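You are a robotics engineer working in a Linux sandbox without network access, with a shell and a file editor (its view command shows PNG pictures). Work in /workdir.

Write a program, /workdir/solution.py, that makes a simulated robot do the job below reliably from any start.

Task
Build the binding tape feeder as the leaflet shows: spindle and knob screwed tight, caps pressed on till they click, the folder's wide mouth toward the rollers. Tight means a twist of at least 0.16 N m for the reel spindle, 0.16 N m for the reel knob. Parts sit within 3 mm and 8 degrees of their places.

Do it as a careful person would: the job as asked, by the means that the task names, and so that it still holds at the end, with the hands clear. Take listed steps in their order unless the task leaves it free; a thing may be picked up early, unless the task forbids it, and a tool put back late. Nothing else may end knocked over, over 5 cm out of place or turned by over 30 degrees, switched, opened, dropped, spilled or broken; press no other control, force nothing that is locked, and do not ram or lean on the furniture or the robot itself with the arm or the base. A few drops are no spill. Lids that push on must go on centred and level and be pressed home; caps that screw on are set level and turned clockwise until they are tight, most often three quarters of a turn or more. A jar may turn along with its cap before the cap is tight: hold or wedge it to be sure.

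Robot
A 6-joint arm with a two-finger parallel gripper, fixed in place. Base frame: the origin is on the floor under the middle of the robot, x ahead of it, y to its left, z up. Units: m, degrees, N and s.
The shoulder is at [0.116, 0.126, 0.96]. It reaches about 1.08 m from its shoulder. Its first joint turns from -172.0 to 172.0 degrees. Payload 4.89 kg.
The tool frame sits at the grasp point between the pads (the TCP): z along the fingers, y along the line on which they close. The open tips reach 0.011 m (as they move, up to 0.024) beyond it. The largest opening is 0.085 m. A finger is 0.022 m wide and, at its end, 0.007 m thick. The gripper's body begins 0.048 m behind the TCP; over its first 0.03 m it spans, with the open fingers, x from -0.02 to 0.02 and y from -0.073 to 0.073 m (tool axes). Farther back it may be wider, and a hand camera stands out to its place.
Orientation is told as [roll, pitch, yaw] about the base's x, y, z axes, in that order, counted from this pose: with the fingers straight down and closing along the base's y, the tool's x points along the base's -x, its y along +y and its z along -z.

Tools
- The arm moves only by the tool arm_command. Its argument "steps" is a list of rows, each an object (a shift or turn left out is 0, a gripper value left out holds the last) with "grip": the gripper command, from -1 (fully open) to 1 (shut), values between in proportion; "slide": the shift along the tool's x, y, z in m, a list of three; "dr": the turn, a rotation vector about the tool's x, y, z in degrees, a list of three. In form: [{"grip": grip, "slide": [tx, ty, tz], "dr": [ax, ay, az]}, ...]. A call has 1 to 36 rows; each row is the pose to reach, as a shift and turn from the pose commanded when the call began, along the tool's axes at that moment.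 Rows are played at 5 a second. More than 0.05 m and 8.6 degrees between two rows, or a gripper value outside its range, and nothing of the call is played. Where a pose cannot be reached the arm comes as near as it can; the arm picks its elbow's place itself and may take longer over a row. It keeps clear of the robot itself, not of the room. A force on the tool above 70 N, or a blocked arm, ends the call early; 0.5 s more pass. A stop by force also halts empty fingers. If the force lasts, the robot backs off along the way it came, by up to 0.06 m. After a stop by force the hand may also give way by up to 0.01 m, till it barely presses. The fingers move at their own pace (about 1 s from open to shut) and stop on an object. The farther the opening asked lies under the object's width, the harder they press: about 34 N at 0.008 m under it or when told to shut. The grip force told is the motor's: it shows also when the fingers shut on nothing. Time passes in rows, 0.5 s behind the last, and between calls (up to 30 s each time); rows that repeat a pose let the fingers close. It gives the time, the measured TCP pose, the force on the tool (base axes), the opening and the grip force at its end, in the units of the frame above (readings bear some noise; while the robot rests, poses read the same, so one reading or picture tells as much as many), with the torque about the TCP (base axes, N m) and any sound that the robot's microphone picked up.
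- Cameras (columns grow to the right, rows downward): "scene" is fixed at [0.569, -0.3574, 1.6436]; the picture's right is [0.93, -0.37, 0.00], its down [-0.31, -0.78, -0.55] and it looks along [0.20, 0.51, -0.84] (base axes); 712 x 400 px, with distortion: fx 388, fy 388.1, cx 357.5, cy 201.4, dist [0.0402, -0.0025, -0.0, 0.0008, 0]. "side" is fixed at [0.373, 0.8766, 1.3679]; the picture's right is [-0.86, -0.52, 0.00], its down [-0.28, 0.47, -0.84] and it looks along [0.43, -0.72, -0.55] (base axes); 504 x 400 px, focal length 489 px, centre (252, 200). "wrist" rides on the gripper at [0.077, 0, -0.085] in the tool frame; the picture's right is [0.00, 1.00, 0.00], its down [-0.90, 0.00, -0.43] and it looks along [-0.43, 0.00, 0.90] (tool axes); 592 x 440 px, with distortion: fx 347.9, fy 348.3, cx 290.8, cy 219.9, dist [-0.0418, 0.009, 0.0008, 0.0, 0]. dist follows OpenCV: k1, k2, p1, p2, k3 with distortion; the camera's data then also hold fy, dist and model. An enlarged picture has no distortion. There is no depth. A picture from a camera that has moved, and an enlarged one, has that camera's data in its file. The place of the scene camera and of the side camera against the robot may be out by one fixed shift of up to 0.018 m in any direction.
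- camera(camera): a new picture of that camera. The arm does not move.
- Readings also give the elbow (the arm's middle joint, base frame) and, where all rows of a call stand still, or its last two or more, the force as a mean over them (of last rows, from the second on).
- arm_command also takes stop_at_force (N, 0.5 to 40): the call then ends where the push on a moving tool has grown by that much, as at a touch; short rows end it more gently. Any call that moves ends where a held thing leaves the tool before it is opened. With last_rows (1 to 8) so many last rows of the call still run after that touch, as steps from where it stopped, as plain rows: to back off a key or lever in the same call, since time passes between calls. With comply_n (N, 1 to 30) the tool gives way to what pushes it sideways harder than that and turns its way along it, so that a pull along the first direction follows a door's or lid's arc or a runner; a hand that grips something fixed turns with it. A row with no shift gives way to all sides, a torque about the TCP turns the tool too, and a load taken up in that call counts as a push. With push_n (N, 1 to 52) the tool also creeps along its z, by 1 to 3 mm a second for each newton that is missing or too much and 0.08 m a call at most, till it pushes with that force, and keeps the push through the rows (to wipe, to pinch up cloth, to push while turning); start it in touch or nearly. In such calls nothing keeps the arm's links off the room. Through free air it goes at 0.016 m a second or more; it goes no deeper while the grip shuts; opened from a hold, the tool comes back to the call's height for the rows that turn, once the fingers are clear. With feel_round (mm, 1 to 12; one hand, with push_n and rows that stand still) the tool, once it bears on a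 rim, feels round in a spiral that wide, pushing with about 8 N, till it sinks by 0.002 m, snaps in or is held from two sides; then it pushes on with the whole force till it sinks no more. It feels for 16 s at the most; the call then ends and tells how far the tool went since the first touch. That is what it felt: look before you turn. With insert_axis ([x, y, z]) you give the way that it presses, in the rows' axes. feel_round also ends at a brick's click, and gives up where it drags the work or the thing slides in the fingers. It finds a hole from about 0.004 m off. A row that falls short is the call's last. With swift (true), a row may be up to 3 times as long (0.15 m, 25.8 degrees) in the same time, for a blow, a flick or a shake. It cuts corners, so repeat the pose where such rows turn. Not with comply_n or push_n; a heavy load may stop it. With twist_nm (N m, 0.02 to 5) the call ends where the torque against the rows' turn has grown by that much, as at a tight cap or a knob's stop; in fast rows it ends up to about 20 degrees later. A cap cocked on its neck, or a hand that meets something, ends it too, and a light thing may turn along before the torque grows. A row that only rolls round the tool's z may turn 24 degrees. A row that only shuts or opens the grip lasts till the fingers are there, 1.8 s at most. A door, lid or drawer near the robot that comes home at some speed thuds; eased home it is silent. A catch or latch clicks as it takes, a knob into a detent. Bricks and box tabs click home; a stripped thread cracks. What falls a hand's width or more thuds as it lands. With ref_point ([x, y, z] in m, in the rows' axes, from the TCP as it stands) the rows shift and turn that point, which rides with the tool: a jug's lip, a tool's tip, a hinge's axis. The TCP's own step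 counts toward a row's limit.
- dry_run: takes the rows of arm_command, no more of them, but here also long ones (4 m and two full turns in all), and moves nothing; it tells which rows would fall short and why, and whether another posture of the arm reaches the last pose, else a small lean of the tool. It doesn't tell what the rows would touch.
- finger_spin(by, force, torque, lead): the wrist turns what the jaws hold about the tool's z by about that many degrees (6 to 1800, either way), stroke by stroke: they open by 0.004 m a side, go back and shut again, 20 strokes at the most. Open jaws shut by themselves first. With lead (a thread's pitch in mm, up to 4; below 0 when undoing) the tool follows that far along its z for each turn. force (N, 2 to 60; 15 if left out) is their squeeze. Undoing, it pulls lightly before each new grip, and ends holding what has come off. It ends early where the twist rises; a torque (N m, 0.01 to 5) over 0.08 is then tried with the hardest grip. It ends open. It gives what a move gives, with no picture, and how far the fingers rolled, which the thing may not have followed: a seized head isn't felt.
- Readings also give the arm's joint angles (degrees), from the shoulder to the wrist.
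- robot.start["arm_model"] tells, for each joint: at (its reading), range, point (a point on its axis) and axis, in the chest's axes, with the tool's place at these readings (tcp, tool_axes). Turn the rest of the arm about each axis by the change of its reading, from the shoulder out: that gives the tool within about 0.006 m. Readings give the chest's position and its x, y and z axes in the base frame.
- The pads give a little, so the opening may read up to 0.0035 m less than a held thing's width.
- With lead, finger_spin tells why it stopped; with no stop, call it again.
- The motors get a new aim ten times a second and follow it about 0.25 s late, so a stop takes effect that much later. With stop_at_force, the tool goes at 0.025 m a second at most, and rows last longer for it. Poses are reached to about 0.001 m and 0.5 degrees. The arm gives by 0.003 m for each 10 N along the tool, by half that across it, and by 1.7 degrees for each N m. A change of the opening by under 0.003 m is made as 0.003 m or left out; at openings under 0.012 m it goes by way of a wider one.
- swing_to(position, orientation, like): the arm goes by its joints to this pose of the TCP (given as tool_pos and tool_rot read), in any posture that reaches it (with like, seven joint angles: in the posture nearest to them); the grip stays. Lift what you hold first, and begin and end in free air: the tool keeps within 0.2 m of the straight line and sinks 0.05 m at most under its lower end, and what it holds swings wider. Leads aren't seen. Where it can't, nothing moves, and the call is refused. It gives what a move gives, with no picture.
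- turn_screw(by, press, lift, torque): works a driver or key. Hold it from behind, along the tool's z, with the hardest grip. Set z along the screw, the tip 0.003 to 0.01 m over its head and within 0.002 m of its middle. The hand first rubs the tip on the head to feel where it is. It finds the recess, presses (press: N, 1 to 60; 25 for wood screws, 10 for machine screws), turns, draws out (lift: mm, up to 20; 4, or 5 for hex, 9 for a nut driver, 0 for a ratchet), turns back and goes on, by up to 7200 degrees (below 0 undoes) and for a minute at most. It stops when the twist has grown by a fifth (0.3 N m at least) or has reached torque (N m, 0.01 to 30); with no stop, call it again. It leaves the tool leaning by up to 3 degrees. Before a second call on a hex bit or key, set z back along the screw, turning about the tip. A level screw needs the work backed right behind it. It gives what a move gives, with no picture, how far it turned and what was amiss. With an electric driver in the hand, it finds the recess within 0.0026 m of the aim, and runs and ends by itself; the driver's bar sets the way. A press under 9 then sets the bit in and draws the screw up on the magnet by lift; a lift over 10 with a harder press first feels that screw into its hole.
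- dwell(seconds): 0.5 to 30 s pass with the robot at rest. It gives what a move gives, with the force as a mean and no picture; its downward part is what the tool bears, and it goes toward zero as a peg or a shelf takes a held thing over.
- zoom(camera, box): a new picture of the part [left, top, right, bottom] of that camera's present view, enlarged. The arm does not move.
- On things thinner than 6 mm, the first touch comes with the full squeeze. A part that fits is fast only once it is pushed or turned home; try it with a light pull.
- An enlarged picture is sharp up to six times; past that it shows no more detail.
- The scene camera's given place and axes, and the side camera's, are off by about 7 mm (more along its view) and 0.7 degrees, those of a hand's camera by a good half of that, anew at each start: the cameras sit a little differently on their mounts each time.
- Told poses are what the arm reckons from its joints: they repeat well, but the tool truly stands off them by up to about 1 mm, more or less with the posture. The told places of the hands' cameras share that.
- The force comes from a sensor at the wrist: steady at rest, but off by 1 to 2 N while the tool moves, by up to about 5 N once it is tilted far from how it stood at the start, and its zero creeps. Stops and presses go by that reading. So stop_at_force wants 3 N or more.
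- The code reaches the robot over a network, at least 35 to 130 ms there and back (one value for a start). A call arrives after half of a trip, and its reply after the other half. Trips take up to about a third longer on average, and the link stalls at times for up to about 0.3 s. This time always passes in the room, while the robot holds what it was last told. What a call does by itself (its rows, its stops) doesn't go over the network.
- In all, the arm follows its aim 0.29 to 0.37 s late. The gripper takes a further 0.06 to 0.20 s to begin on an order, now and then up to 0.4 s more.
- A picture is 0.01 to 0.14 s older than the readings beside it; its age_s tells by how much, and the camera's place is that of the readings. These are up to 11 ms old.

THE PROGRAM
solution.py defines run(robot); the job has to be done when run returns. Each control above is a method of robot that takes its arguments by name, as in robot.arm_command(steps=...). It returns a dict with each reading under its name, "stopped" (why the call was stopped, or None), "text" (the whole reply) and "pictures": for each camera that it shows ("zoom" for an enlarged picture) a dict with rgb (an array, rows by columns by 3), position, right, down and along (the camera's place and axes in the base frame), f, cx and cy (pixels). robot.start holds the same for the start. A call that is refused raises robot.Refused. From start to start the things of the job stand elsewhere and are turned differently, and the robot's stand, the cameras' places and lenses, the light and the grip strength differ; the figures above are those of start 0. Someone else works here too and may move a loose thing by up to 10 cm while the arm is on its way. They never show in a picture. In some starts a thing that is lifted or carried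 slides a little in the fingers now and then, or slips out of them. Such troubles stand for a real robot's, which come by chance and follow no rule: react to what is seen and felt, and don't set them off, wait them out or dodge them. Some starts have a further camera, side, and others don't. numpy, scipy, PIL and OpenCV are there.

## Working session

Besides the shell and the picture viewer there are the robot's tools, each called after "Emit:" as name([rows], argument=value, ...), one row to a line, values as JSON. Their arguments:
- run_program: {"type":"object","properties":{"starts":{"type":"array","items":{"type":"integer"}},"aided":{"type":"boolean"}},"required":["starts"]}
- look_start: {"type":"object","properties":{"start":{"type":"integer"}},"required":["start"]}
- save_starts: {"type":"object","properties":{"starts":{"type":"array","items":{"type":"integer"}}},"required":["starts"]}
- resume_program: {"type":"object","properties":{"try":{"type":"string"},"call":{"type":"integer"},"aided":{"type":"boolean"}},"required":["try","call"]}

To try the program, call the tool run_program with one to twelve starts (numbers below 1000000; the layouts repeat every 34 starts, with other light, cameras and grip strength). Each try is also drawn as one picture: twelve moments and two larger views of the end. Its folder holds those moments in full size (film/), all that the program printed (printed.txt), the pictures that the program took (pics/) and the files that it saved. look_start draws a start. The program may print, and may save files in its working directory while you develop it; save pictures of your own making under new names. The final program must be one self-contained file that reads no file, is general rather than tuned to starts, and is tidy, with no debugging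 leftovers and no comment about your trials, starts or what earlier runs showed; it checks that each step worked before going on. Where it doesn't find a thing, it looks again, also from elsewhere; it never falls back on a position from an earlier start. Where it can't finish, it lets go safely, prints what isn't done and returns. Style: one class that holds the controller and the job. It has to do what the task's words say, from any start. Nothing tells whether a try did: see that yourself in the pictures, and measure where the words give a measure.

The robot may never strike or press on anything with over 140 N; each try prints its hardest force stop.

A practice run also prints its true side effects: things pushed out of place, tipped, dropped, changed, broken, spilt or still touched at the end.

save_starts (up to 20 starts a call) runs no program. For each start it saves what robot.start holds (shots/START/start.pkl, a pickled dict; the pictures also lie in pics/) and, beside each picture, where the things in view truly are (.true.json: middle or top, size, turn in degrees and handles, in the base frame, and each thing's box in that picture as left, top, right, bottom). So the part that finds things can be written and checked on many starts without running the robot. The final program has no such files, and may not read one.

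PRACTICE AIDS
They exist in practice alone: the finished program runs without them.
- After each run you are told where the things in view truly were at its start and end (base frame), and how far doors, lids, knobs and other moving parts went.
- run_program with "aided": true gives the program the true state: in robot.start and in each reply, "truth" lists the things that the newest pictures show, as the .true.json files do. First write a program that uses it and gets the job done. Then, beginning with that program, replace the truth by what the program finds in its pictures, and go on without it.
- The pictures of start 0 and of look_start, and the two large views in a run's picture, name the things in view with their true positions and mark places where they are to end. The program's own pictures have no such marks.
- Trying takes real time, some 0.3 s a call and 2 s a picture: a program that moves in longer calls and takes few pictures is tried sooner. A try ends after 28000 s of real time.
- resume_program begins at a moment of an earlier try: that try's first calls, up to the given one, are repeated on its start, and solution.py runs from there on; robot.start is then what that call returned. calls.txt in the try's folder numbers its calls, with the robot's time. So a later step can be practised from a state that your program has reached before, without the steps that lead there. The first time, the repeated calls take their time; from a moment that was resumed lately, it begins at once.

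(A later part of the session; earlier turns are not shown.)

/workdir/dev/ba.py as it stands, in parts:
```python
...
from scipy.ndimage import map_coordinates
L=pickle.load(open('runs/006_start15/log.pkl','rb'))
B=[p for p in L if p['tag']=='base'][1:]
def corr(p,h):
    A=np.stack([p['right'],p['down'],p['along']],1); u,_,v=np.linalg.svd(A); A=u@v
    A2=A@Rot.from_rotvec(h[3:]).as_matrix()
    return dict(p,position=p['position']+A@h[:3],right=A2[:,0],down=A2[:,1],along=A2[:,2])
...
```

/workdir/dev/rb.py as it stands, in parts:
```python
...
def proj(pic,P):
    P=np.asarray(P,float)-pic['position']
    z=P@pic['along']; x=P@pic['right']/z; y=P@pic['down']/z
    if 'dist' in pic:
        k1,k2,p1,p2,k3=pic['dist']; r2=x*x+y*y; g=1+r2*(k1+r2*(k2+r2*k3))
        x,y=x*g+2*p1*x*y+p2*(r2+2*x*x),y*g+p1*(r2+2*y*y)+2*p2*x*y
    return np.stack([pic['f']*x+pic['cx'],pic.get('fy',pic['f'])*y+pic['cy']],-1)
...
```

View /workdir/dev/m.png

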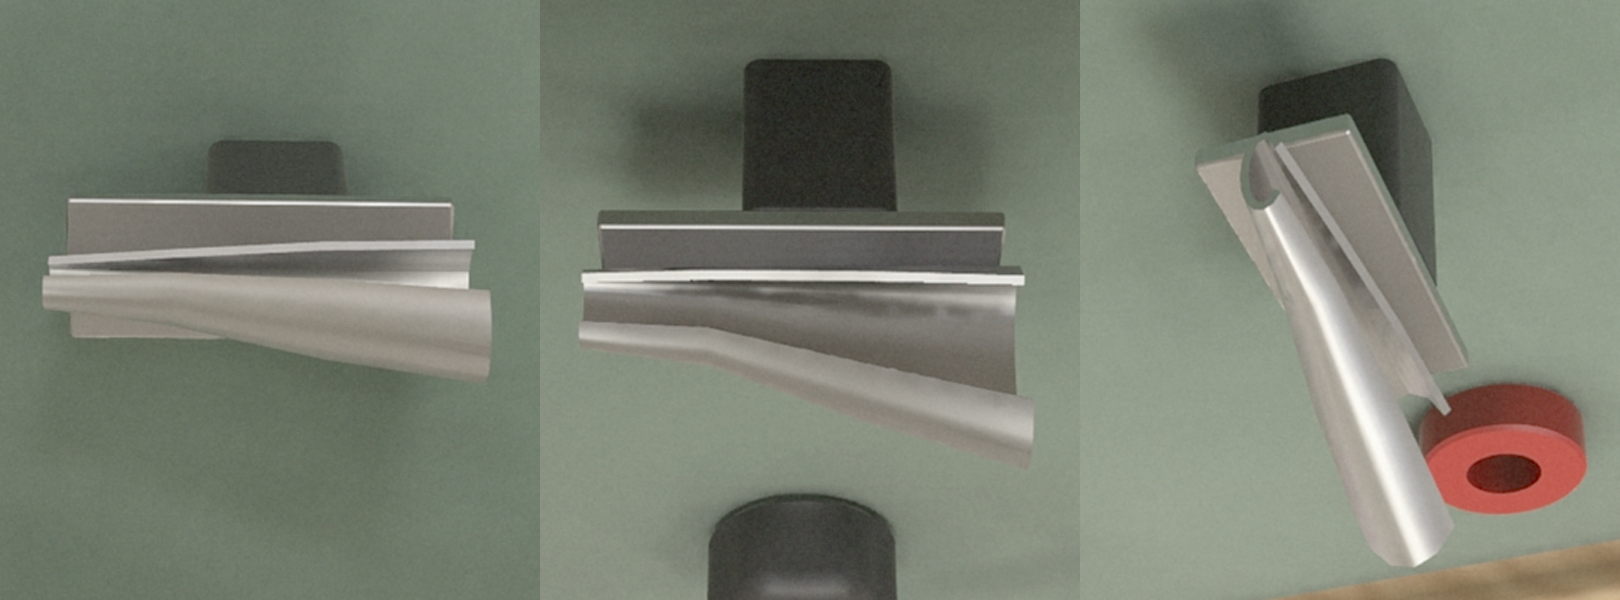

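```bash
cd /workdir; cat > dev/t.py <<'E'
from ba import *
h=np.r_[np.array([-0.74,0.42,-5.35])*1e-3,np.radians([-0.189,-0.075,-0.216])]
V=[corr(L[i],h) for i in (27,28,29)]
pts=dict(pl_nn=[(70,200),(600,227),(1346,128)],pl_nw=[(453,205),(1004,229),(1466,364)],pl_fn=[(72,337),None,(1199,165)],
 plb_nn=[(70,196),(599,212),(1350,115)],lip_n=[(49,260),(583,275),(1280,147)],lip_w=[(474,244),(1024,276),(1447,411)],top_n=[(43,277),(580,323),(1277,195)],top_w=[(491,293),(1033,400),(1453,525)],
 blk_n=[(208,140),(744,59),(1394,56)],blk_w=[(343,141),(891,60),None],kink=[(175,277),(710,327),(1335,305)])
for k,o in pts.items():
    f=lambda x:np.concatenate([proj(V[i],x)-(np.array([(q[0]-540*i+.5)/1.5-.5+130,(q[1]+.5)/1.5-.5+40])) for i,q in enumerate(o) if q])
    s=least_squares(f,[.68,-.148,.78],x_scale=1e-3)
    d=s.x-[.6819,-.1478,.7558]; a=np.radians(-90.6)
    print(k,np.round(np.array([d[0]*np.cos(a)+d[1]*np.sin(a),-d[0]*np.sin(a)+d[1]*np.cos(a),d[2]])*1e3,2),abs(s.fun).max().round(1))
import json
print([ (t['name'],t['centre'],t['size'],t['yaw']) for t in json.load(open('shots/15/pics/000_scene.true.json'))['things']])
p=L[13]; q=L[11]
ims=[cv2.resize(x['rgb'][a:a+220,b:b+296],None,fx=2.5,fy=2.5,interpolation=cv2.INTER_CUBIC) for x,a,b in ((L[13],80,20),(L[13],200,150),(L[11],80,20),(L[12],60,290))]
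cv2.imwrite('dev/m.png',np.vstack([np.hstack(ims[:2]),np.hstack(ims[2:])])[...,::-1])
E
PYTHONPATH=dev python3 dev/t.py
```

```text
Traceback (most recent call last):
  File "/workdir/dev/t.py", line 1, in <module>
    from ba import *
  File "/workdir/dev/ba.py", line 3, in <module>
    import cv2
ModuleNotFoundError: No module named 'cv2'
```

View /workdir/dev/m.png

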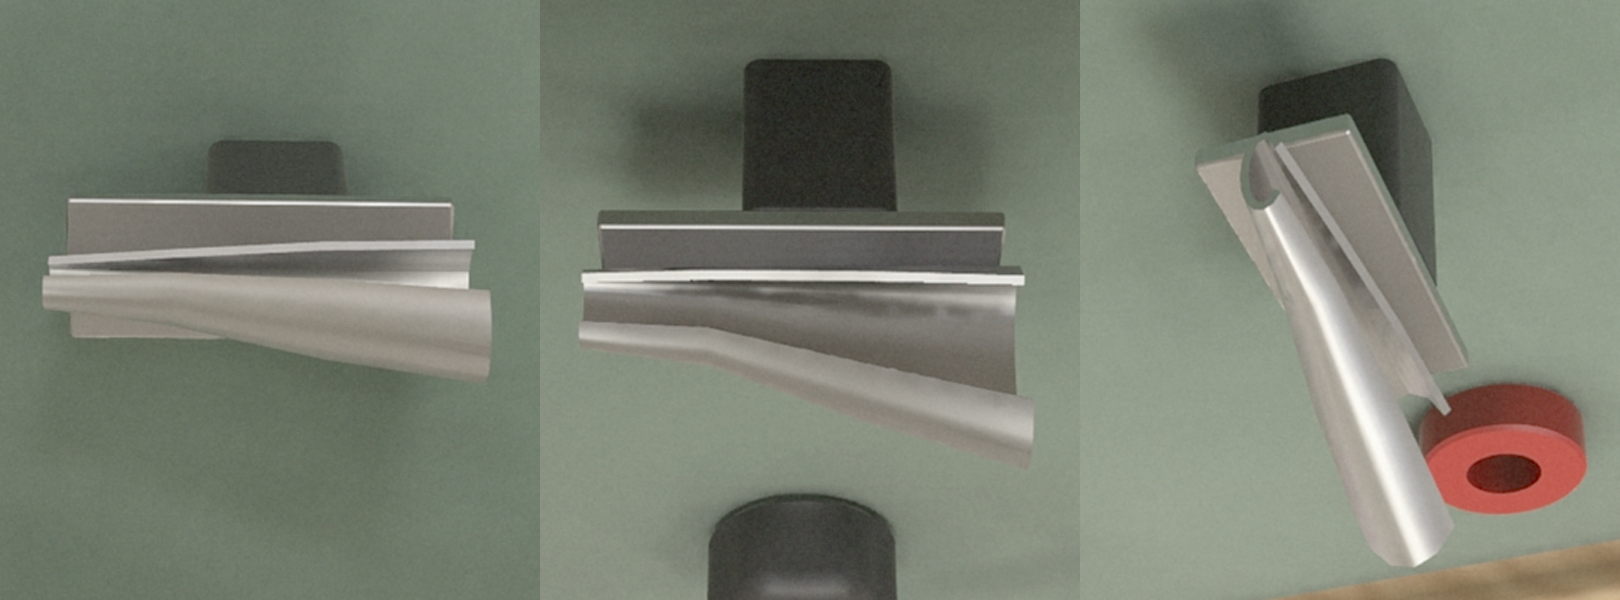

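```bash
cd /workdir; python3 dev/t.py
```

```text
pl_nn [21.84 -7.95 23.9 ] 1.2
pl_nw [-21.77  -7.96  24.05] 1.1
pl_fn [21.84  8.39 24.22] 0.2
plb_nn [21.94 -8.24 22.29] 1.5
lip_n [24.05 -1.68 26.05] 2.4
lip_w [-24.03  -4.87  28.31] 2.7
top_n [24.15 -1.65 32.34] 2.1
top_w [-24.09  -5.04  44.37] 1.5
blk_n [ 6.52 -8.42  0.36] 1.6
blk_w [-10.14  -8.43   0.05] 1.2
kink [ 9.47 -2.87 34.8 ] 7.4
[('feeder base', [0.8, 0.115, 0.786], [0.22, 0.115, 0.072], -85.0), ('nylon bush', [0.683, -0.076, 0.759], [0.024, 0.023, 0.008], -91.0), ('lower disc', [0.77, 0.48, 0.767], [0.104, 0.101, 0.023], -90.0), ('binding tape roll', [0.67, 0.405, 0.765], [0.058, 0.058, 0.02], -90.0), ('upper disc', [0.77, 0.33, 0.762], [0.104, 0.101, 0.015], -90.0), ('guide roller', [0.781, -0.218, 0.768], [0.018, 0.017, 0.026], -91.0), ('guide roller', [0.78, -0.278, 0.768], [0.018, 0.017, 0.026], -91.0), ('tape folder', [0.682, -0.148, 0.779], [0.048, 0.017, 0.049], -91.0), ('reel spindle', [0.783, -0.078, 0.792], [0.026, 0.026, 0.074], -91.0), ('reel knob', [0.782, -0.148, 0.763], [0.03, 0.029, 0.017], -91.0), ('roller cap', [0.681, -0.226, 0.76], [0.014, 0.014, 0.011], -91.0), ('roller cap', [0.68, -0.281, 0.76], [0.014, 0.014, 0.011], -91.0)]
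```

View /workdir/dev/m.png

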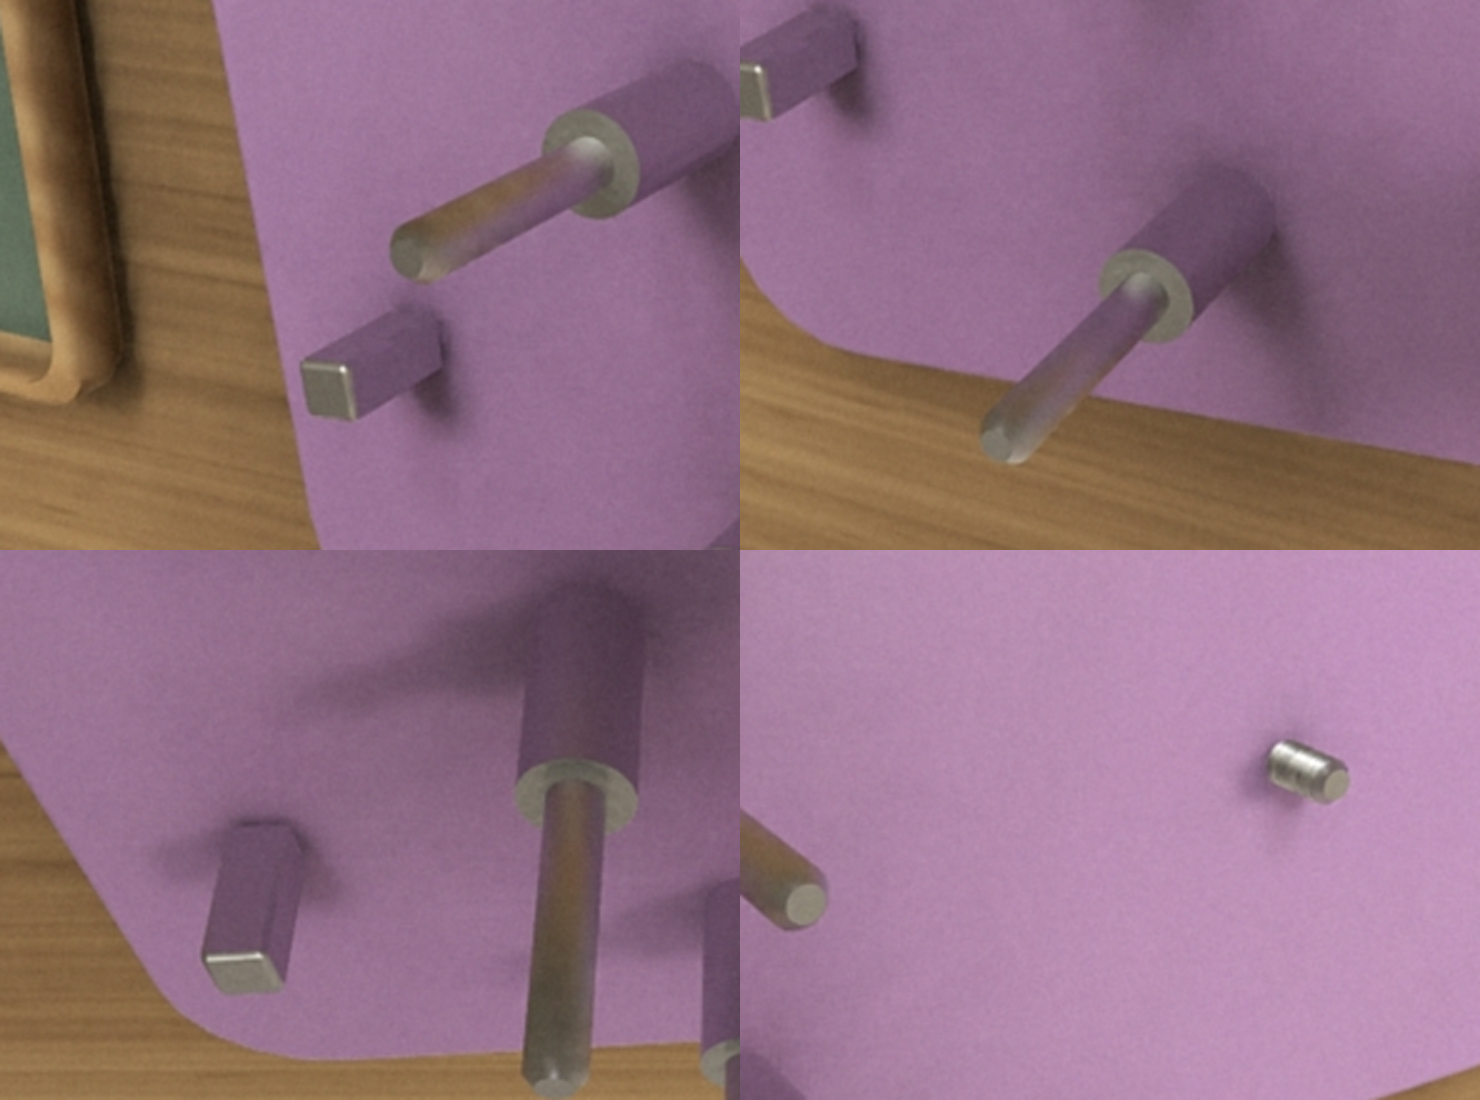

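```bash
cd /workdir
cat > dev/vision.py <<'E'
"""Builds the binding tape feeder, guided by the wrist camera and the wrist's force sensor.

Poses are 4 x 4 matrices in the robot's base frame, in metres. The tables of shapes are in mm.
"""

from collections import namedtuple

import cv2
import numpy as np
from scipy.spatial import ConvexHull
from scipy.spatial.transform import Rotation

MM = 0.001
DEGREE = np.pi / 180
UP = np.array([0.0, 0.0, 1.0])


# ---------------------------------------------------------------------------------- geometry

def pose_at(position=(0, 0, 0), roll=0.0, pitch=0.0, yaw=0.0):
    pose = np.eye(4)
    pose[:3, :3] = Rotation.from_euler("xyz", [roll, pitch, yaw], degrees=True).as_matrix()
    pose[:3, 3] = position
    return pose


def shifted(pose, shift, turn=(0, 0, 0)):
    """The pose shifted, and turned about its own origin by a rotation vector (outer axes)."""
    result = pose.copy()
    result[:3, :3] = Rotation.from_rotvec(turn).as_matrix() @ pose[:3, :3]
    result[:3, 3] += shift
    return result


def place(pose, points):
    return np.asarray(points) @ pose[:3, :3].T + pose[:3, 3]


def inverse(pose):
    return np.linalg.inv(pose)


def apart(first, second):
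    """The level distance between two poses."""
    return np.linalg.norm(first[:2, 3] - second[:2, 3])


def yaw_of(pose):
    return np.degrees(np.arctan2(pose[1, 0], pose[0, 0]))


def ring(radius, z, at=(0, 0), sides=32):
    angles = np.arange(sides) * 2 * np.pi / sides
    return np.c_[at[0] + radius * np.cos(angles), at[1] + radius * np.sin(angles), [z] * sides]


def turned(*profile, at=(0, 0)):
    """The corners of a round convex solid, from the (radius, height) pairs of its profile."""
    sides = 64 if profile[0][0] > 20 else 32
    return np.vstack([ring(radius, z, at, sides) for radius, z in profile])


def block(xs, ys, zs, rounding=0.0):
    """The corners of a box, its upright edges rounded if asked."""
    centres = [(x, y) for x in (xs[0] + rounding, xs[1] - rounding)
               for y in (ys[0] + rounding, ys[1] - rounding)]
    return np.vstack([ring(rounding, z, centre) for centre in centres for z in zs])


def oval(x, half_width, low, high):
    """An upright ellipse across the x axis."""
    across, up, _ = ring(1, 0, sides=12).T
    return np.c_[[x] * 12, half_width * across, (low + high) / 2 + (high - low) / 2 * up]


class Shape:
    """A thing as convex solids, with points along the edges that a camera can see on it.

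    Marks are closed level lines on upward faces, such as the rim of a hole.
    """

    def __init__(self, solids, marks=(), spacing=2.0):
        self.solids, edges = [], []
        for corners in solids:
            hull = ConvexHull(np.unique(np.round(corners, 6), axis=0) * MM)
            self.solids.append(np.unique(hull.equations.round(7), axis=0))
            for face, neighbours in enumerate(hull.neighbors):
                for corner, other in enumerate(neighbours):
                    planes = hull.equations[[face, other]]
                    bend = planes[0, :3] @ planes[1, :3]
                    if face < other and bend < 0.9999:
                        ends = hull.points[np.delete(hull.simplices[face], corner)]
                        edges.append((*ends, planes, bend < 0.5))
        for line in marks:
            planes = np.array([[0, 0, 1, -line[0, 2] * MM]] * 2)
            edges += [(a * MM, b * MM, planes, True) for a, b in zip(line, np.roll(line, 1, 0))]
        samples = []
        for start, end, planes, sharp in edges:
            length = np.linalg.norm(end - start)
            count = int(np.ceil(length / (spacing * MM)))
            samples += [(start + (end - start) * (k + 0.5) / count, (end - start) / length,
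                         planes, sharp, length / count) for k in range(count)]
        self.points, self.tangents, self.planes, self.sharp, self.lengths = map(
            np.array, zip(*samples))
        self.radius = np.hypot(*self.points[:, :2].T).max()
        self.height = self.points[:, 2].max()

    def hides(self, points, eye, margin):
        """Which points (own frame) lie behind the solids, grown by the margin, for this eye."""
        hidden = np.zeros(len(points), bool)
        for planes in self.solids:
            outside = points @ planes[:, :3].T + planes[:, 3] - margin
            rate = (eye - points) @ planes[:, :3].T + 1e-12
            crossing = -outside / rate
            enter = np.where(rate < 0, crossing, 0).max(1, initial=0)
            leave = np.where(rate > 0, crossing, 1).min(1, initial=1)
            hidden |= enter < leave
        return hidden

    def edges_seen(self, eye):
        """The indices of the edge points that show from this eye (own frame)."""
        facing = self.planes[:, :, :3] @ eye + self.planes[:, :, 3] > 0
        index = np.flatnonzero((facing[:, 0] != facing[:, 1]) | (self.sharp & facing.any(1)))
        return index[~self.hides(self.points[index], eye, -0.1 * MM)]


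# ------------------------------------------------------------------------------------ things

# Colours as log(red / green), log(blue / green), log(brightness), each with its spread.
PURPLE = (0.24, 0.29, 5.1), (0.11, 0.11, 0.8)
GREEN = (-0.17, -0.14, 4.6), (0.08, 0.08, 0.8)
STEEL = (0.02, -0.04, 4.9), (0.07, 0.08, 0.7)
BLACK = (0.01, -0.02, 3.7), (0.10, 0.10, 0.5)
WHITE = (0.01, -0.01, 5.4), (0.06, 0.07, 0.5)
BLUE = (-0.31, 0.15, 5.0), (0.12, 0.10, 0.7)
NAVY = (0.0, 0.17, 3.9), (0.10, 0.11, 0.6)
RED = (1.0, -0.07, 4.4), (0.30, 0.15, 0.8)
YELLOW = (0.19, -1.15, 4.6), (0.12, 0.35, 0.8)

STUD, PIN_A, PIN_B, PEG = (-52, 0), (40, -24), (28, 26), (85, 8)
BASE_SIZE = np.array([220, 115]) * MM
BASE_TOP = 14 * MM
BASE = Shape(
    [block((-110, 110), (-57.5, 57.5), (0, 14), 20), block((81, 89), (4, 12), (14, 34)),
     turned((3, 14), (3, 24), (2, 25), at=STUD)]
    + [turned((6, 14), (6, 38), at=pin) for pin in (PIN_A, PIN_B)]
    + [turned((3, 38), (3, 69.5), (1.9, 71.5), at=pin) for pin in (PIN_A, PIN_B)],
    marks=[ring(2, 25, STUD), ring(1.9, 71.5, PIN_A), ring(1.9, 71.5, PIN_B)], spacing=4)

SHAPES = {
    "spindle": Shape([turned((13, 0), (13, 15)), turned((5, 15), (5, 63.5)),
                      turned((3, 63.5), (3, 73), (2, 74))]),
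    "bush": Shape([turned((12, 0), (12, 7.4), (11.4, 8))], [ring(5.4, 8)]),
    "lower disc": Shape([turned((52, 0), (52, 2.5)), turned((12, 2.5), (12, 20), (9, 23))],
                        [ring(5.3, 23)]),
    "roll": Shape([turned((29, 0), (29, 20))], [ring(12.7, 20), ring(14, 20)]),
    "upper disc": Shape([turned((52, 0), (52, 2.5)), turned((12, 2.5), (12, 15))],
                        [ring(5.3, 15)]),
    "knob": Shape([turned((15, 0), (15, 12), (13, 17))]),
    "roller": Shape([turned((9.5, 0), (9.5, 1.5)), turned((8, 1.5), (8, 24.5)),
                     turned((9.5, 24.5), (9.5, 26))], [ring(3.3, 26)]),
    "cap": Shape([turned((7, 0), (7, 9), (5.5, 10.3), (2, 11))]),
    "folder": Shape([block((-8.4, 8.4), (-8.4, 8.4), (0, 22)),
                     block((-20, 24), (-8.4, 8.4), (22, 24)),
                     np.vstack([oval(-22, 5.5, 24, 49), oval(12, 3, 24, 35)]),
                     np.vstack([oval(12, 3, 24, 35), oval(26, 2.3, 24, 34)])]),
}
COLOURS = {"spindle": STEEL, "bush": RED, "lower disc": WHITE, "roll": NAVY, "upper disc": BLUE,
           "knob": BLACK, "roller": STEEL, "cap": YELLOW, "folder": STEEL}


# ------------------------------------------------------------------------------------ vision

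def camera_pose(picture):
    axes = np.array([picture["right"], picture["down"], picture["along"]], float).T
    pose = pose_at(picture["position"])
    pose[:3, :3] = Rotation.from_matrix(axes).as_matrix()
    return pose


class View:
    """A picture with the true pose of its camera and the things that may block its sight."""

    BINS = 12

    def __init__(self, picture, correction, cast, blockers):
        rgb = np.asarray(picture["rgb"], np.float32)
        self.size = np.array(rgb.shape[1::-1])
        self.focal = np.array([picture["f"], picture.get("fy", picture["f"])])
        self.centre = np.array([picture["cx"], picture["cy"]])
        self.distortion = picture.get("dist")
        self.eye = camera_pose(picture) @ correction
        self.blockers = list(blockers)
        red, green, blue = cv2.split(np.log(cv2.GaussianBlur(rgb, (0, 0), 1.0) + 8))
        self.tone = np.dstack([red - green, blue - green, (red + green + blue) / 3]) - cast
        soft = cv2.GaussianBlur(np.sqrt(rgb), (0, 0), 1.0)
        self.slopes = [cv2.Sobel(soft, -1, *order, scale=1 / 8) for order in ((1, 0), (0, 1))]
        self.grain = max(0.03, np.percentile(np.linalg.norm(self.slopes[0], axis=2), 60))
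        self.responses = None

    def project(self, points):
        local = (np.asarray(points) - self.eye[:3, 3]) @ self.eye[:3, :3]
        flat = local[..., :2] / np.maximum(local[..., 2:], MM)
        if self.distortion is not None:
            k1, k2, p1, p2, k3 = self.distortion
            square = (flat ** 2).sum(-1, keepdims=True)
            near = np.minimum(square, 1.5)
            skew = np.array([p2, p1])
            flat = (flat * (1 + near * (k1 + near * (k2 + near * k3)) + 2 * (flat @ skew)[..., None])
                    + near * skew)
        return flat * self.focal + self.centre

    def pixel_size(self, point):
        return (point - self.eye[:3, 3]) @ self.eye[:3, 2] / self.focal[0]

    def frames(self, pixels):
        return ((pixels > 3) & (pixels < self.size - 4)).all(-1)

    def shows(self, points):
        """Which points are in the picture and behind no blocker."""
        shown = self.frames(self.project(points))
        for shape, pose in self.blockers:
            back = inverse(pose)
            shown[shown] = ~shape.hides(place(back, points[shown]), place(back, self.eye[:3, 3]),
                                        0.8 * MM)
        return shown

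    def lookup(self, image, pixels, *channel):
        column, row = np.moveaxis(np.clip(pixels + 0.5, 0, self.size - 1).astype(int), -1, 0)
        return image[(row, column, *channel)]

    def likeness(self, colour):
        """For each pixel, from 0 to 1, how well it matches the colour."""
        mean, spread = np.array(colour, np.float32)
        return np.exp(-0.5 * (((self.tone - mean) / spread) ** 2).sum(2)).astype(np.float32)

    def outline(self, shape, pose):
        """The shape's visible edge points, their normals in the picture and their weights."""
        index = shape.edges_seen(place(inverse(pose), self.eye[:3, 3]))
        points = place(pose, shape.points[index])
        along = (self.project(points + 0.1 * MM * shape.tangents[index] @ pose[:3, :3].T)
                 - self.project(points))
        length = np.linalg.norm(along, axis=1) + 1e-9
        return points, along[:, ::-1] * [1, -1] / length[:, None], length * shape.lengths[index]

    def edges_near(self, pixels, normals, span):
        """The offset along each normal to the clearest edge within the span, and its clarity."""
        steps = np.arange(-np.ceil(span) - 0.5, np.ceil(span) + 0.6, 0.5)
        probes = np.float32(pixels[:, None] + steps[:, None] * normals[:, None])
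        gx, gy = (cv2.remap(slope, probes, None, cv2.INTER_CUBIC) for slope in self.slopes)
        nx, ny = normals.T[:, :, None, None]
        across = np.linalg.norm(gx * nx + gy * ny, axis=2)
        along = np.linalg.norm(gx * ny - gy * nx, axis=2)
        left, mid, right = across[:, :-2], across[:, 1:-1], across[:, 2:]
        peaks = (mid >= left) & (mid > right) & (mid > 1.5 * along[:, 1:-1])
        best = (peaks * mid * np.exp(-0.5 * (steps[1:-1] / span) ** 2)).argmax(1)
        pick = np.arange(len(best)), best
        bend = np.minimum(left[pick] - 2 * mid[pick] + right[pick], -1e-9)
        offsets = steps[1:-1][best] + 0.25 * np.clip((left[pick] - right[pick]) / bend, -1, 1)
        return offsets, peaks[pick] * np.clip(mid[pick] / self.grain / 2 - 0.8, 0, 1)

    def edge_maps(self):
        """For each direction, how clear an edge of that direction runs next to each pixel."""
        if self.responses is None:
            gx, gy = self.slopes
            maps = []
            for angle in np.arange(self.BINS) * np.pi / self.BINS:
                nx, ny = np.float32([np.cos(angle), np.sin(angle)])
                across = np.linalg.norm(gx * nx + gy * ny, axis=2)
                along = np.linalg.norm(gx * ny - gy * nx, axis=2)
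                clarity = np.maximum(across - 1.5 * along - self.grain, 0)
                maps.append(cv2.dilate(clarity / (clarity + 3 * self.grain), np.ones((3, 3))))
            self.responses = np.dstack(maps)
        return self.responses

    def rate(self, shape, pose, shifts):
        """How well the shape's edges match the picture at each shift of the pose."""
        points, normals, weights = self.outline(shape, pose)
        chosen = np.searchsorted(np.cumsum(weights), np.linspace(0.01, 0.99, 64) * weights.sum())
        bins = np.round(np.arctan2(*normals[chosen].T[::-1]) * self.BINS / np.pi).astype(int)
        pixels = self.project(points[chosen] + shifts[:, None])
        return (self.lookup(self.edge_maps(), pixels, bins % self.BINS) * self.frames(pixels)).mean(1)

    def support(self, shape, pose):
        """The share of the shape's edges in sight that the picture bears out."""
        points, normals, weights = self.outline(shape, pose)
        shown = self.shows(points)
        if weights[shown].sum() < 0.2 * weights.sum():
            return 0.0
        slack = max(1.0, 0.5 * MM / self.pixel_size(pose[:3, 3]))
        offsets, clarity = self.edges_near(self.project(points[shown]), normals[shown], slack)
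        return np.average(clarity * (abs(offsets) <= slack), weights=weights[shown])

    def patches(self, colour, z, least_area, bridge=0.01):
        """Level rectangles (pose, sides) round the patches of a colour, the largest first."""
        cell = 2.5 * MM
        xs, ys = (np.arange(-0.6, 0.6, cell) + middle for middle in self.eye[:2, 3])
        pixels = self.project(np.dstack([*np.meshgrid(xs, ys), np.full((len(ys), len(xs)), z)]))
        mask = np.uint8(self.lookup(self.likeness(colour), pixels) * self.frames(pixels) > 0.2)
        mask = cv2.morphologyEx(mask, cv2.MORPH_OPEN, np.ones((2, 2)))
        _, labels = cv2.connectedComponents(cv2.dilate(mask, np.ones([int(bridge / cell) | 1] * 2)))
        areas = np.bincount(labels[mask > 0], minlength=1) * cell ** 2
        found = []
        for label in np.argsort(-areas)[:np.count_nonzero(areas > least_area)]:
            rows, columns = np.nonzero((labels == label) & (mask > 0))
            (x, y), sides, yaw = cv2.minAreaRect(np.float32(np.c_[xs[columns], ys[rows]]) / MM)
            pose = pose_at((x * MM, y * MM, z), yaw=yaw + 90 * (sides[0] < sides[1]))
            found.append((pose, np.sort(sides)[::-1] * MM))
        return found

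    def search(self, shape, colour, rests, around, radius, count):
        """The likeliest poses of a shape near a point, from the poses in which it may rest."""
        pixel = self.pixel_size(around)
        steps = np.arange(-radius, radius, 2.5 * pixel)
        grid = np.dstack(np.meshgrid(steps, steps, [0.0])).reshape(-1, 3)
        grid = grid[np.linalg.norm(grid, axis=1) < radius] + around
        width = int(1.5 * shape.radius / pixel) | 1
        share = cv2.blur(self.likeness(colour), (width, width))
        candidates = []
        for rest in rests:
            middle = place(rest, [0, 0, shape.height / 2])
            pixels = self.project(grid + middle)
            tint = np.minimum(self.lookup(share, pixels) * self.frames(pixels) / 0.25, 1)
            spots, tint = grid[tint > 0.2], tint[tint > 0.2]
            _, tiles = np.unique(np.floor(spots[:, :2] / 0.06) @ [1, 100], return_inverse=True)
            for tile in np.unique(tiles):
                group = spots[tiles == tile]
                centre = group.mean(0)
                scores = self.rate(shape, shifted(rest, centre), group - centre)
                scores *= 0.5 + 0.5 * tint[tiles == tile]
                candidates += [(scores[k], shifted(rest, group[k]))
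                               for k in np.argsort(-scores)[:12]]
        best = []
        for _, pose in sorted(candidates, key=lambda candidate: -candidate[0]):
            if len(best) < count and all(
                    apart(pose, other) > 0.5 * shape.radius
                    or abs(pose[:3, :3] - other[:3, :3]).max() > 0.7 for other in best):
                best.append(pose)
        return best


def fit(views, shape, pose, give, spans, camera_give=None):
    """Moves the pose till the shape's edges lie on those in the pictures.

    give tells how far the pose may be out along and about x, y and z (mm, degrees), spans how
    far to look for edges in each round (mm). With camera_give, the views' common error on the
    camera's mount is fitted as well, and their eyes are corrected.
    """
    units = np.tile([MM] * 3 + [DEGREE] * 3, 2)
    freedom = np.r_[give, np.zeros(6) if camera_give is None else camera_give] * units
    moved = np.zeros(12)
    for span in spans:
        rows, gaps, trust = [np.zeros((0, 12))], [[]], [[]]
        for view in views:
            points, normals, weights = view.outline(shape, pose)
            shown = view.shows(points)
            if shown.sum() < 8:
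                continue
            points, normals, weights = points[shown], normals[shown], weights[shown]
            pixels = view.project(points)
            reach = max(1.5, span * MM / view.pixel_size(pose[:3, 3]))
            offsets, clarity = view.edges_near(pixels, normals, reach)
            slope = np.stack([((view.project(points + step) - pixels) * normals).sum(1)
                              for step in np.eye(3) * 1e-5], 1) / 1e-5
            axes, eye = view.eye[:3, :3], view.eye[:3, 3]
            scatter = 0.3 * reach
            rows.append(np.c_[slope, np.cross(points - pose[:3, 3], slope), -slope @ axes,
                              -np.cross(points - eye, slope) @ axes] * freedom / scatter)
            gaps.append(offsets / scatter)
            trust.append(40 * clarity * weights ** 0.5 / (weights ** 0.5).sum())
        rows, gaps, trust = np.vstack(rows), np.concatenate(gaps), np.concatenate(trust)
        step, weights = np.zeros(12), trust / (1 + gaps ** 2 / 4)
        for _ in range(8):
            step = np.linalg.solve(rows.T * weights @ rows + np.eye(12),
                                   rows.T @ (weights * gaps) - moved)
            weights = trust / (1 + (gaps - rows @ step) ** 2)
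        moved += step
        step *= freedom
        pose = shifted(pose, step[:3], step[3:6])
        for view in views:
            view.eye = view.eye @ shifted(np.eye(4), step[6:9], step[9:])
    return pose
E
cat > dev/dbg.py <<'E'
import sys; sys.path.insert(0,'/workdir/dev')
import pickle,numpy as np,cv2,time,json
np.set_printoptions(precision=2,suppress=True,linewidth=200)
def draw(rgb,view,items,scale=1.0,gamma=0.75):
    im=(255*(rgb/255.)**gamma).astype(np.uint8)
    im=cv2.resize(im,None,fx=scale,fy=scale,interpolation=cv2.INTER_CUBIC if scale>1 else cv2.INTER_AREA)
    for shape,pose in items:
        P,n,w=view.outline(shape,pose); ok=view.shows(P)
        for (u,v),o in zip(view.project(P),ok):
            if abs(u)<3000 and abs(v)<3000: cv2.circle(im,(int(((u+.5)*scale-.5)*8),int(((v+.5)*scale-.5)*8)),6,(0,255,255) if o else (255,0,0),-1,cv2.LINE_AA,3)
    return im
def sheet(ims,cols,f='/workdir/dev/m.png'):
    h=max(i.shape[0] for i in ims); w=max(i.shape[1] for i in ims)
    W=np.zeros((h*((len(ims)+cols-1)//cols),w*cols,3),np.uint8)
    for k,i in enumerate(ims): W[h*(k//cols):h*(k//cols)+i.shape[0],w*(k%cols):w*(k%cols)+i.shape[1]]=i
    cv2.imwrite(f,W[...,::-1])
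E
cat > dev/t.py <<'E'
from dbg import *
t=time.time()
from vision import *
print('import',time.time()-t,len(BASE.points),{k:len(s.points) for k,s in SHAPES.items()})
L=pickle.load(open('runs/006_start15/log.pkl','rb'))
V=[View(p,np.eye(4),0,[]) for p in L[:15]]
print([ (p[:3,3],yaw_of(p),s) for p,s in V[0].patches(PURPLE,.764,.002)])
P=pose_at((.802,.113,.75),yaw=-84)
t=time.time()
P=fit(V[1:],BASE,P,(10,10,10,0,0,5),(8,8,5,3,2,1,.6,.5,.5),(5,5,8,.6,.6,.6))
C=inverse(camera_pose(L[1]))@V[1].eye
print(time.time()-t,P[:3,3]*1e3,yaw_of(P),C[:3,3]*1e3,Rotation.from_matrix(C[:3,:3]).as_rotvec(degrees=True))
print(np.array([v.support(BASE,P) for v in V[1:]]),np.array([v.grain for v in V]))
# residual by height group
G={}
for v in V[1:]:
    pts,n,w=v.outline(BASE,P); ok=v.shows(pts); pts,n=pts[ok],n[ok]; px=v.project(pts)
    o,c=v.edges_near(px,n,5); loc=place(inverse(P),pts)*1e3
    for l,oo,cc,nn,q,pp in zip(loc,o,c,n,px,pts):
        cs=np.array([(0,0),STUD,PIN_A,PIN_B,PEG]); d=np.linalg.norm(cs-l[:2],axis=1); d[0]=9; k=d.argmin()
        if k==0:
            e=np.clip(l[:2],[-90,-37.5],[90,37.5]); out=np.r_[l[:2]-e,0]
        else: out=np.r_[l[:2]-cs[k],0]
        out=P[:3,:3]@out/np.linalg.norm(out); s=(v.project(pp+out*1e-3)-q)@nn
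        near=out@(v.eye[:3,3]-pp)>0
        z=round(l[2],1); z=z if z in(0,14,24,25,34,38,69.5,71.5) else -1
        G.setdefault((['slab','stud','pin','pin','peg'][k],z,bool(near)),[]).append((oo*np.sign(s)*v.pixel_size(pp)*1e3,cc))
for k in sorted(G):
    a=np.array(G[k]); b=a[a[:,1]>.5,0]
    print(k,len(a),round(len(b)/len(a),2),np.percentile(b,[25,50,75]) if len(b) else '')
sheet([draw(L[i]['rgb'],V[i],[(BASE,P)],1.3) for i in (1,5,11,13)],2)
E
python3 dev/t.py
```

```text
import 0.568941593170166 2104 {'spindle': 1536, 'bush': 384, 'lower disc': 1088, 'roll': 1024, 'upper disc': 896, 'knob': 480, 'roller': 672, 'cap': 384, 'folder': 976}
[(array([0.8 , 0.12, 0.76]), np.float64(94.96974134445192), array([0.21, 0.11])), (array([0.98, 0.05, 0.76]), np.float64(75.96391296386719), array([0.12, 0.04]))]
1.0995924472808838 [800.09 115.06 750.67] -85.46616805173647 [ 0.12 -0.06 -5.81] [-0.32 -0.32  0.19]
[0.91 0.76 0.89 0.89 0.83 0.87 0.82 0.89 0.85 0.84 0.75 0.83 0.94 0.87] [0.05 0.05 0.06 0.04 0.05 0.04 0.04 0.04 0.04 0.04 0.05 0.03 0.03 0.04 0.04]
('peg', -1, False) 78 0.86 [-0.9  -0.55 -0.35]
('peg', -1, True) 150 0.86 [-0.36 -0.04  0.45]
('peg', np.float64(14.0), False) 8 1.0 [-0.14  0.3   0.66]
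('peg', np.float64(14.0), True) 42 0.9 [-0.67  0.11  0.53]
('peg', np.float64(34.0), False) 54 0.98 [-0.48 -0.24 -0.09]
('peg', np.float64(34.0), True) 50 1.0 [-0.38 -0.21  0.02]
('pin', -1, False) 311 0.96 [-0.11  0.04  0.21]
('pin', -1, True) 449 0.95 [-0.19 -0.02  0.13]
('pin', np.float64(14.0), True) 419 0.94 [-0.09  0.15  0.7 ]
('pin', np.float64(24.0), False) 19 0.89 [-0.37 -0.16  0.16]
('pin', np.float64(24.0), True) 37 0.89 [-0.2   0.03  0.25]
('pin', np.float64(38.0), False) 327 0.91 [-0.01  0.13  0.23]
('pin', np.float64(38.0), True) 857 0.91 [-0.16 -0.03  0.11]
('pin', np.float64(69.5), False) 336 0.97 [-0.29 -0.02  0.14]
('pin', np.float64(71.5), False) 908 0.98 [-0.02  0.21  0.4 ]
('pin', np.float64(71.5), True) 884 0.87 [-0.26 -0.09  0.05]
('slab', -1, False) 4 1.0 [-0.23 -0.19 -0.17]
('slab', -1, True) 4 1.0 [-0.09  0.07  0.21]
('slab', np.float64(0.0), True) 93 1.0 [-0.42 -0.22 -0.13]
('slab', np.float64(14.0), False) 995 0.99 [-0.2  -0.09  0.02]
('slab', np.float64(14.0), True) 123 1.0 [-0.05  0.1   0.38]
('stud', -1, False) 22 0.95 [-0.98 -0.74  0.09]
('stud', -1, True) 22 1.0 [-0.91 -0.01  0.29]
('stud', np.float64(14.0), True) 126 0.99 [-0.47 -0.09  0.34]
('stud', np.float64(24.0), False) 98 0.97 [-0.57  0.05  0.3 ]
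('stud', np.float64(25.0), False) 97 0.98 [0.01 0.39 0.65]
('stud', np.float64(25.0), True) 104 0.98 [-0.6  -0.34 -0.1 ]
```

View /workdir/dev/m.png

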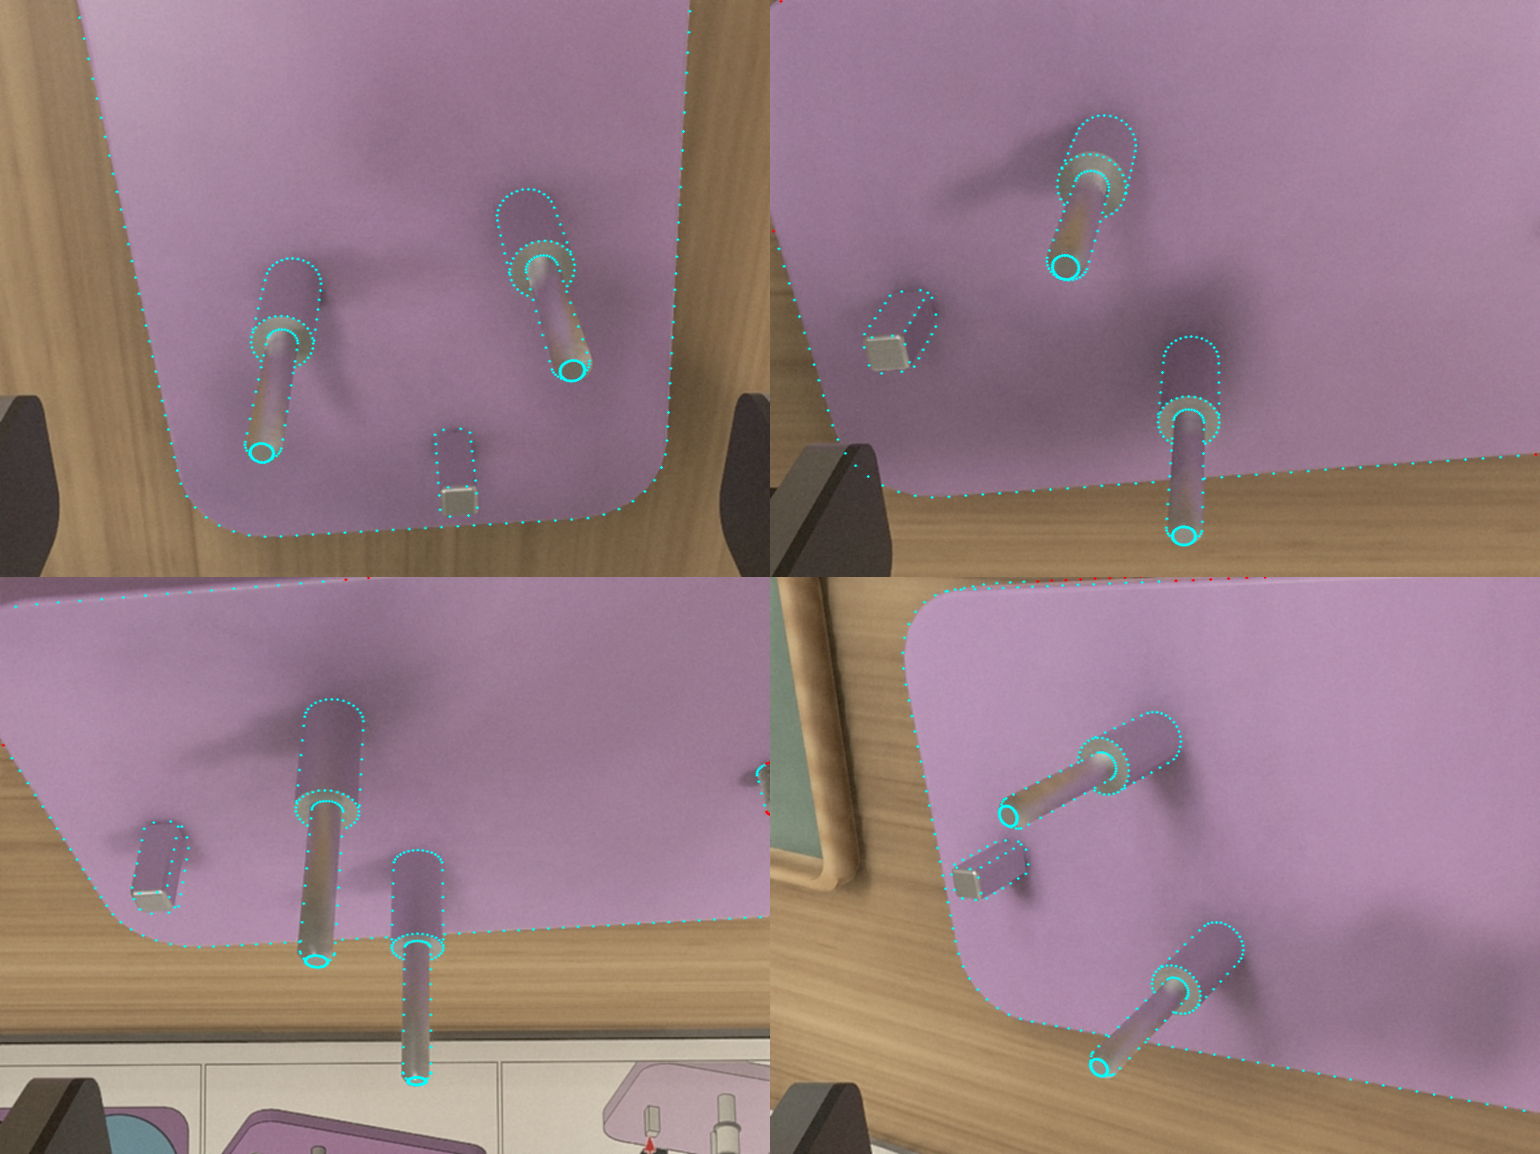

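```bash
cd /workdir; cat > dev/t.py <<'E'
from dbg import *
from vision import *
L=pickle.load(open('runs/006_start15/log.pkl','rb'))
def mk(f=1.5,stud=25.6,top=71.5,sh=38,peg=34,pw=3.9):
  sl=np.vstack([block((-110+i,110-i),(-57.5+i,57.5-i),zs,20-i) for i,zs in ((0,(f,14-f)),(.3*f,(.3*f,14-.3*f)),(f,(0,14)))])
  return Shape(
    [sl, block((85-pw, 85+pw), (8-pw, 8+pw), (14, peg)),
     turned((3, 14), (3, stud-1), (2, stud), at=STUD)]
    + [turned((6, 14), (6, sh), at=pin) for pin in (PIN_A, PIN_B)]
    + [turned((3, sh), (3, top-2), (1.9, top), at=pin) for pin in (PIN_A, PIN_B)],
    marks=[ring(2, stud, STUD), ring(1.9, top, PIN_A), ring(1.9, top, PIN_B)], spacing=4),(stud,top,sh,peg)
for kw in (dict(f=1.5,stud=26,top=72),dict(f=.7,stud=26,top=71.5),dict(f=2.5,stud=25.5,top=71.5)):
  BASE,zs=mk(**kw)
  V=[View(p,np.eye(4),0,[]) for p in L[:15]]
  P=pose_at((.802,.113,.75),yaw=-84)
  P=fit(V[1:],BASE,P,(10,10,10,0,0,5),(8,8,5,3,2,1,.6,.5,.5,.5,.5,.5),(5,5,8,.6,.6,.6))
  C=inverse(camera_pose(L[1]))@V[1].eye
  print(kw,P[:3,3]*1e3,yaw_of(P),C[:3,3]*1e3,Rotation.from_matrix(C[:3,:3]).as_rotvec(degrees=True))
  G={}
  for v in V[1:]:
    pts,n,w=v.outline(BASE,P); ok=v.shows(pts); pts,n=pts[ok],n[ok]; px=v.project(pts)
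    o,c=v.edges_near(px,n,5); loc=place(inverse(P),pts)*1e3
    for l,oo,cc,nn,q,pp in zip(loc,o,c,n,px,pts):
        cs=np.array([(0,0),STUD,PIN_A,PIN_B,PEG]); d=np.linalg.norm(cs-l[:2],axis=1); d[0]=9; k=d.argmin()
        if k==0:
            e=np.clip(l[:2],[-90,-37.5],[90,37.5]); out=np.r_[l[:2]-e,0]
        else: out=np.r_[l[:2]-cs[k],0]
        out=P[:3,:3]@out/np.linalg.norm(out); s=(v.project(pp+out*1e-3)-q)@nn
        near=out@(v.eye[:3,3]-pp)>0
        z=float(round(l[2],1))
        if k==0: z=14*(z>7)
        elif z not in zs: continue
        if cc>.5: G.setdefault((['slab','stud','pin','pin','peg'][k],z,'FN'[int(near)]),[]).append(oo*np.sign(s)*v.pixel_size(pp)*1e3)
  print('  '.join('%s%s%s %.2f'%(*k,np.median(G[k])) for k in sorted(G) if len(G[k])>30))
E
python3 dev/t.py
```

```text
{'f': 1.5, 'stud': 26, 'top': 72} [800.   115.06 750.62] -85.29490031008937 [-0.45  0.92 -4.73] [-0.03 -0.17  0.09]
peg34.0F -0.37  peg34.0N -0.02  pin38.0F 0.08  pin38.0N -0.04  pin72.0F -0.09  pin72.0N 0.01  slab0N -0.20  slab14F 0.03  stud26.0F -0.25  stud26.0N 0.20
{'f': 0.7, 'stud': 26, 'top': 71.5} [800.07 115.05 750.73] -85.43862169562361 [-0.1   0.25 -5.37] [-0.23 -0.27  0.2 ]
peg34.0F -0.27  peg34.0N -0.01  pin38.0F 0.09  pin38.0N -0.00  pin71.5F 0.12  pin71.5N -0.08  slab0N -0.24  slab14F -0.05  stud26.0F -0.18  stud26.0N 0.08
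{'f': 2.5, 'stud': 25.5, 'top': 71.5} [799.9  115.11 750.91] -85.01363922663973 [-0.83  1.1  -4.17] [ 0.04 -0.05 -0.17]
peg34.0F -0.58  peg34.0N -0.02  pin38.0F -0.02  pin38.0N 0.07  pin71.5F -0.05  pin71.5N -0.01  slab0N -0.22  slab14F 0.07  stud25.5F -0.33  stud25.5N 0.21
```

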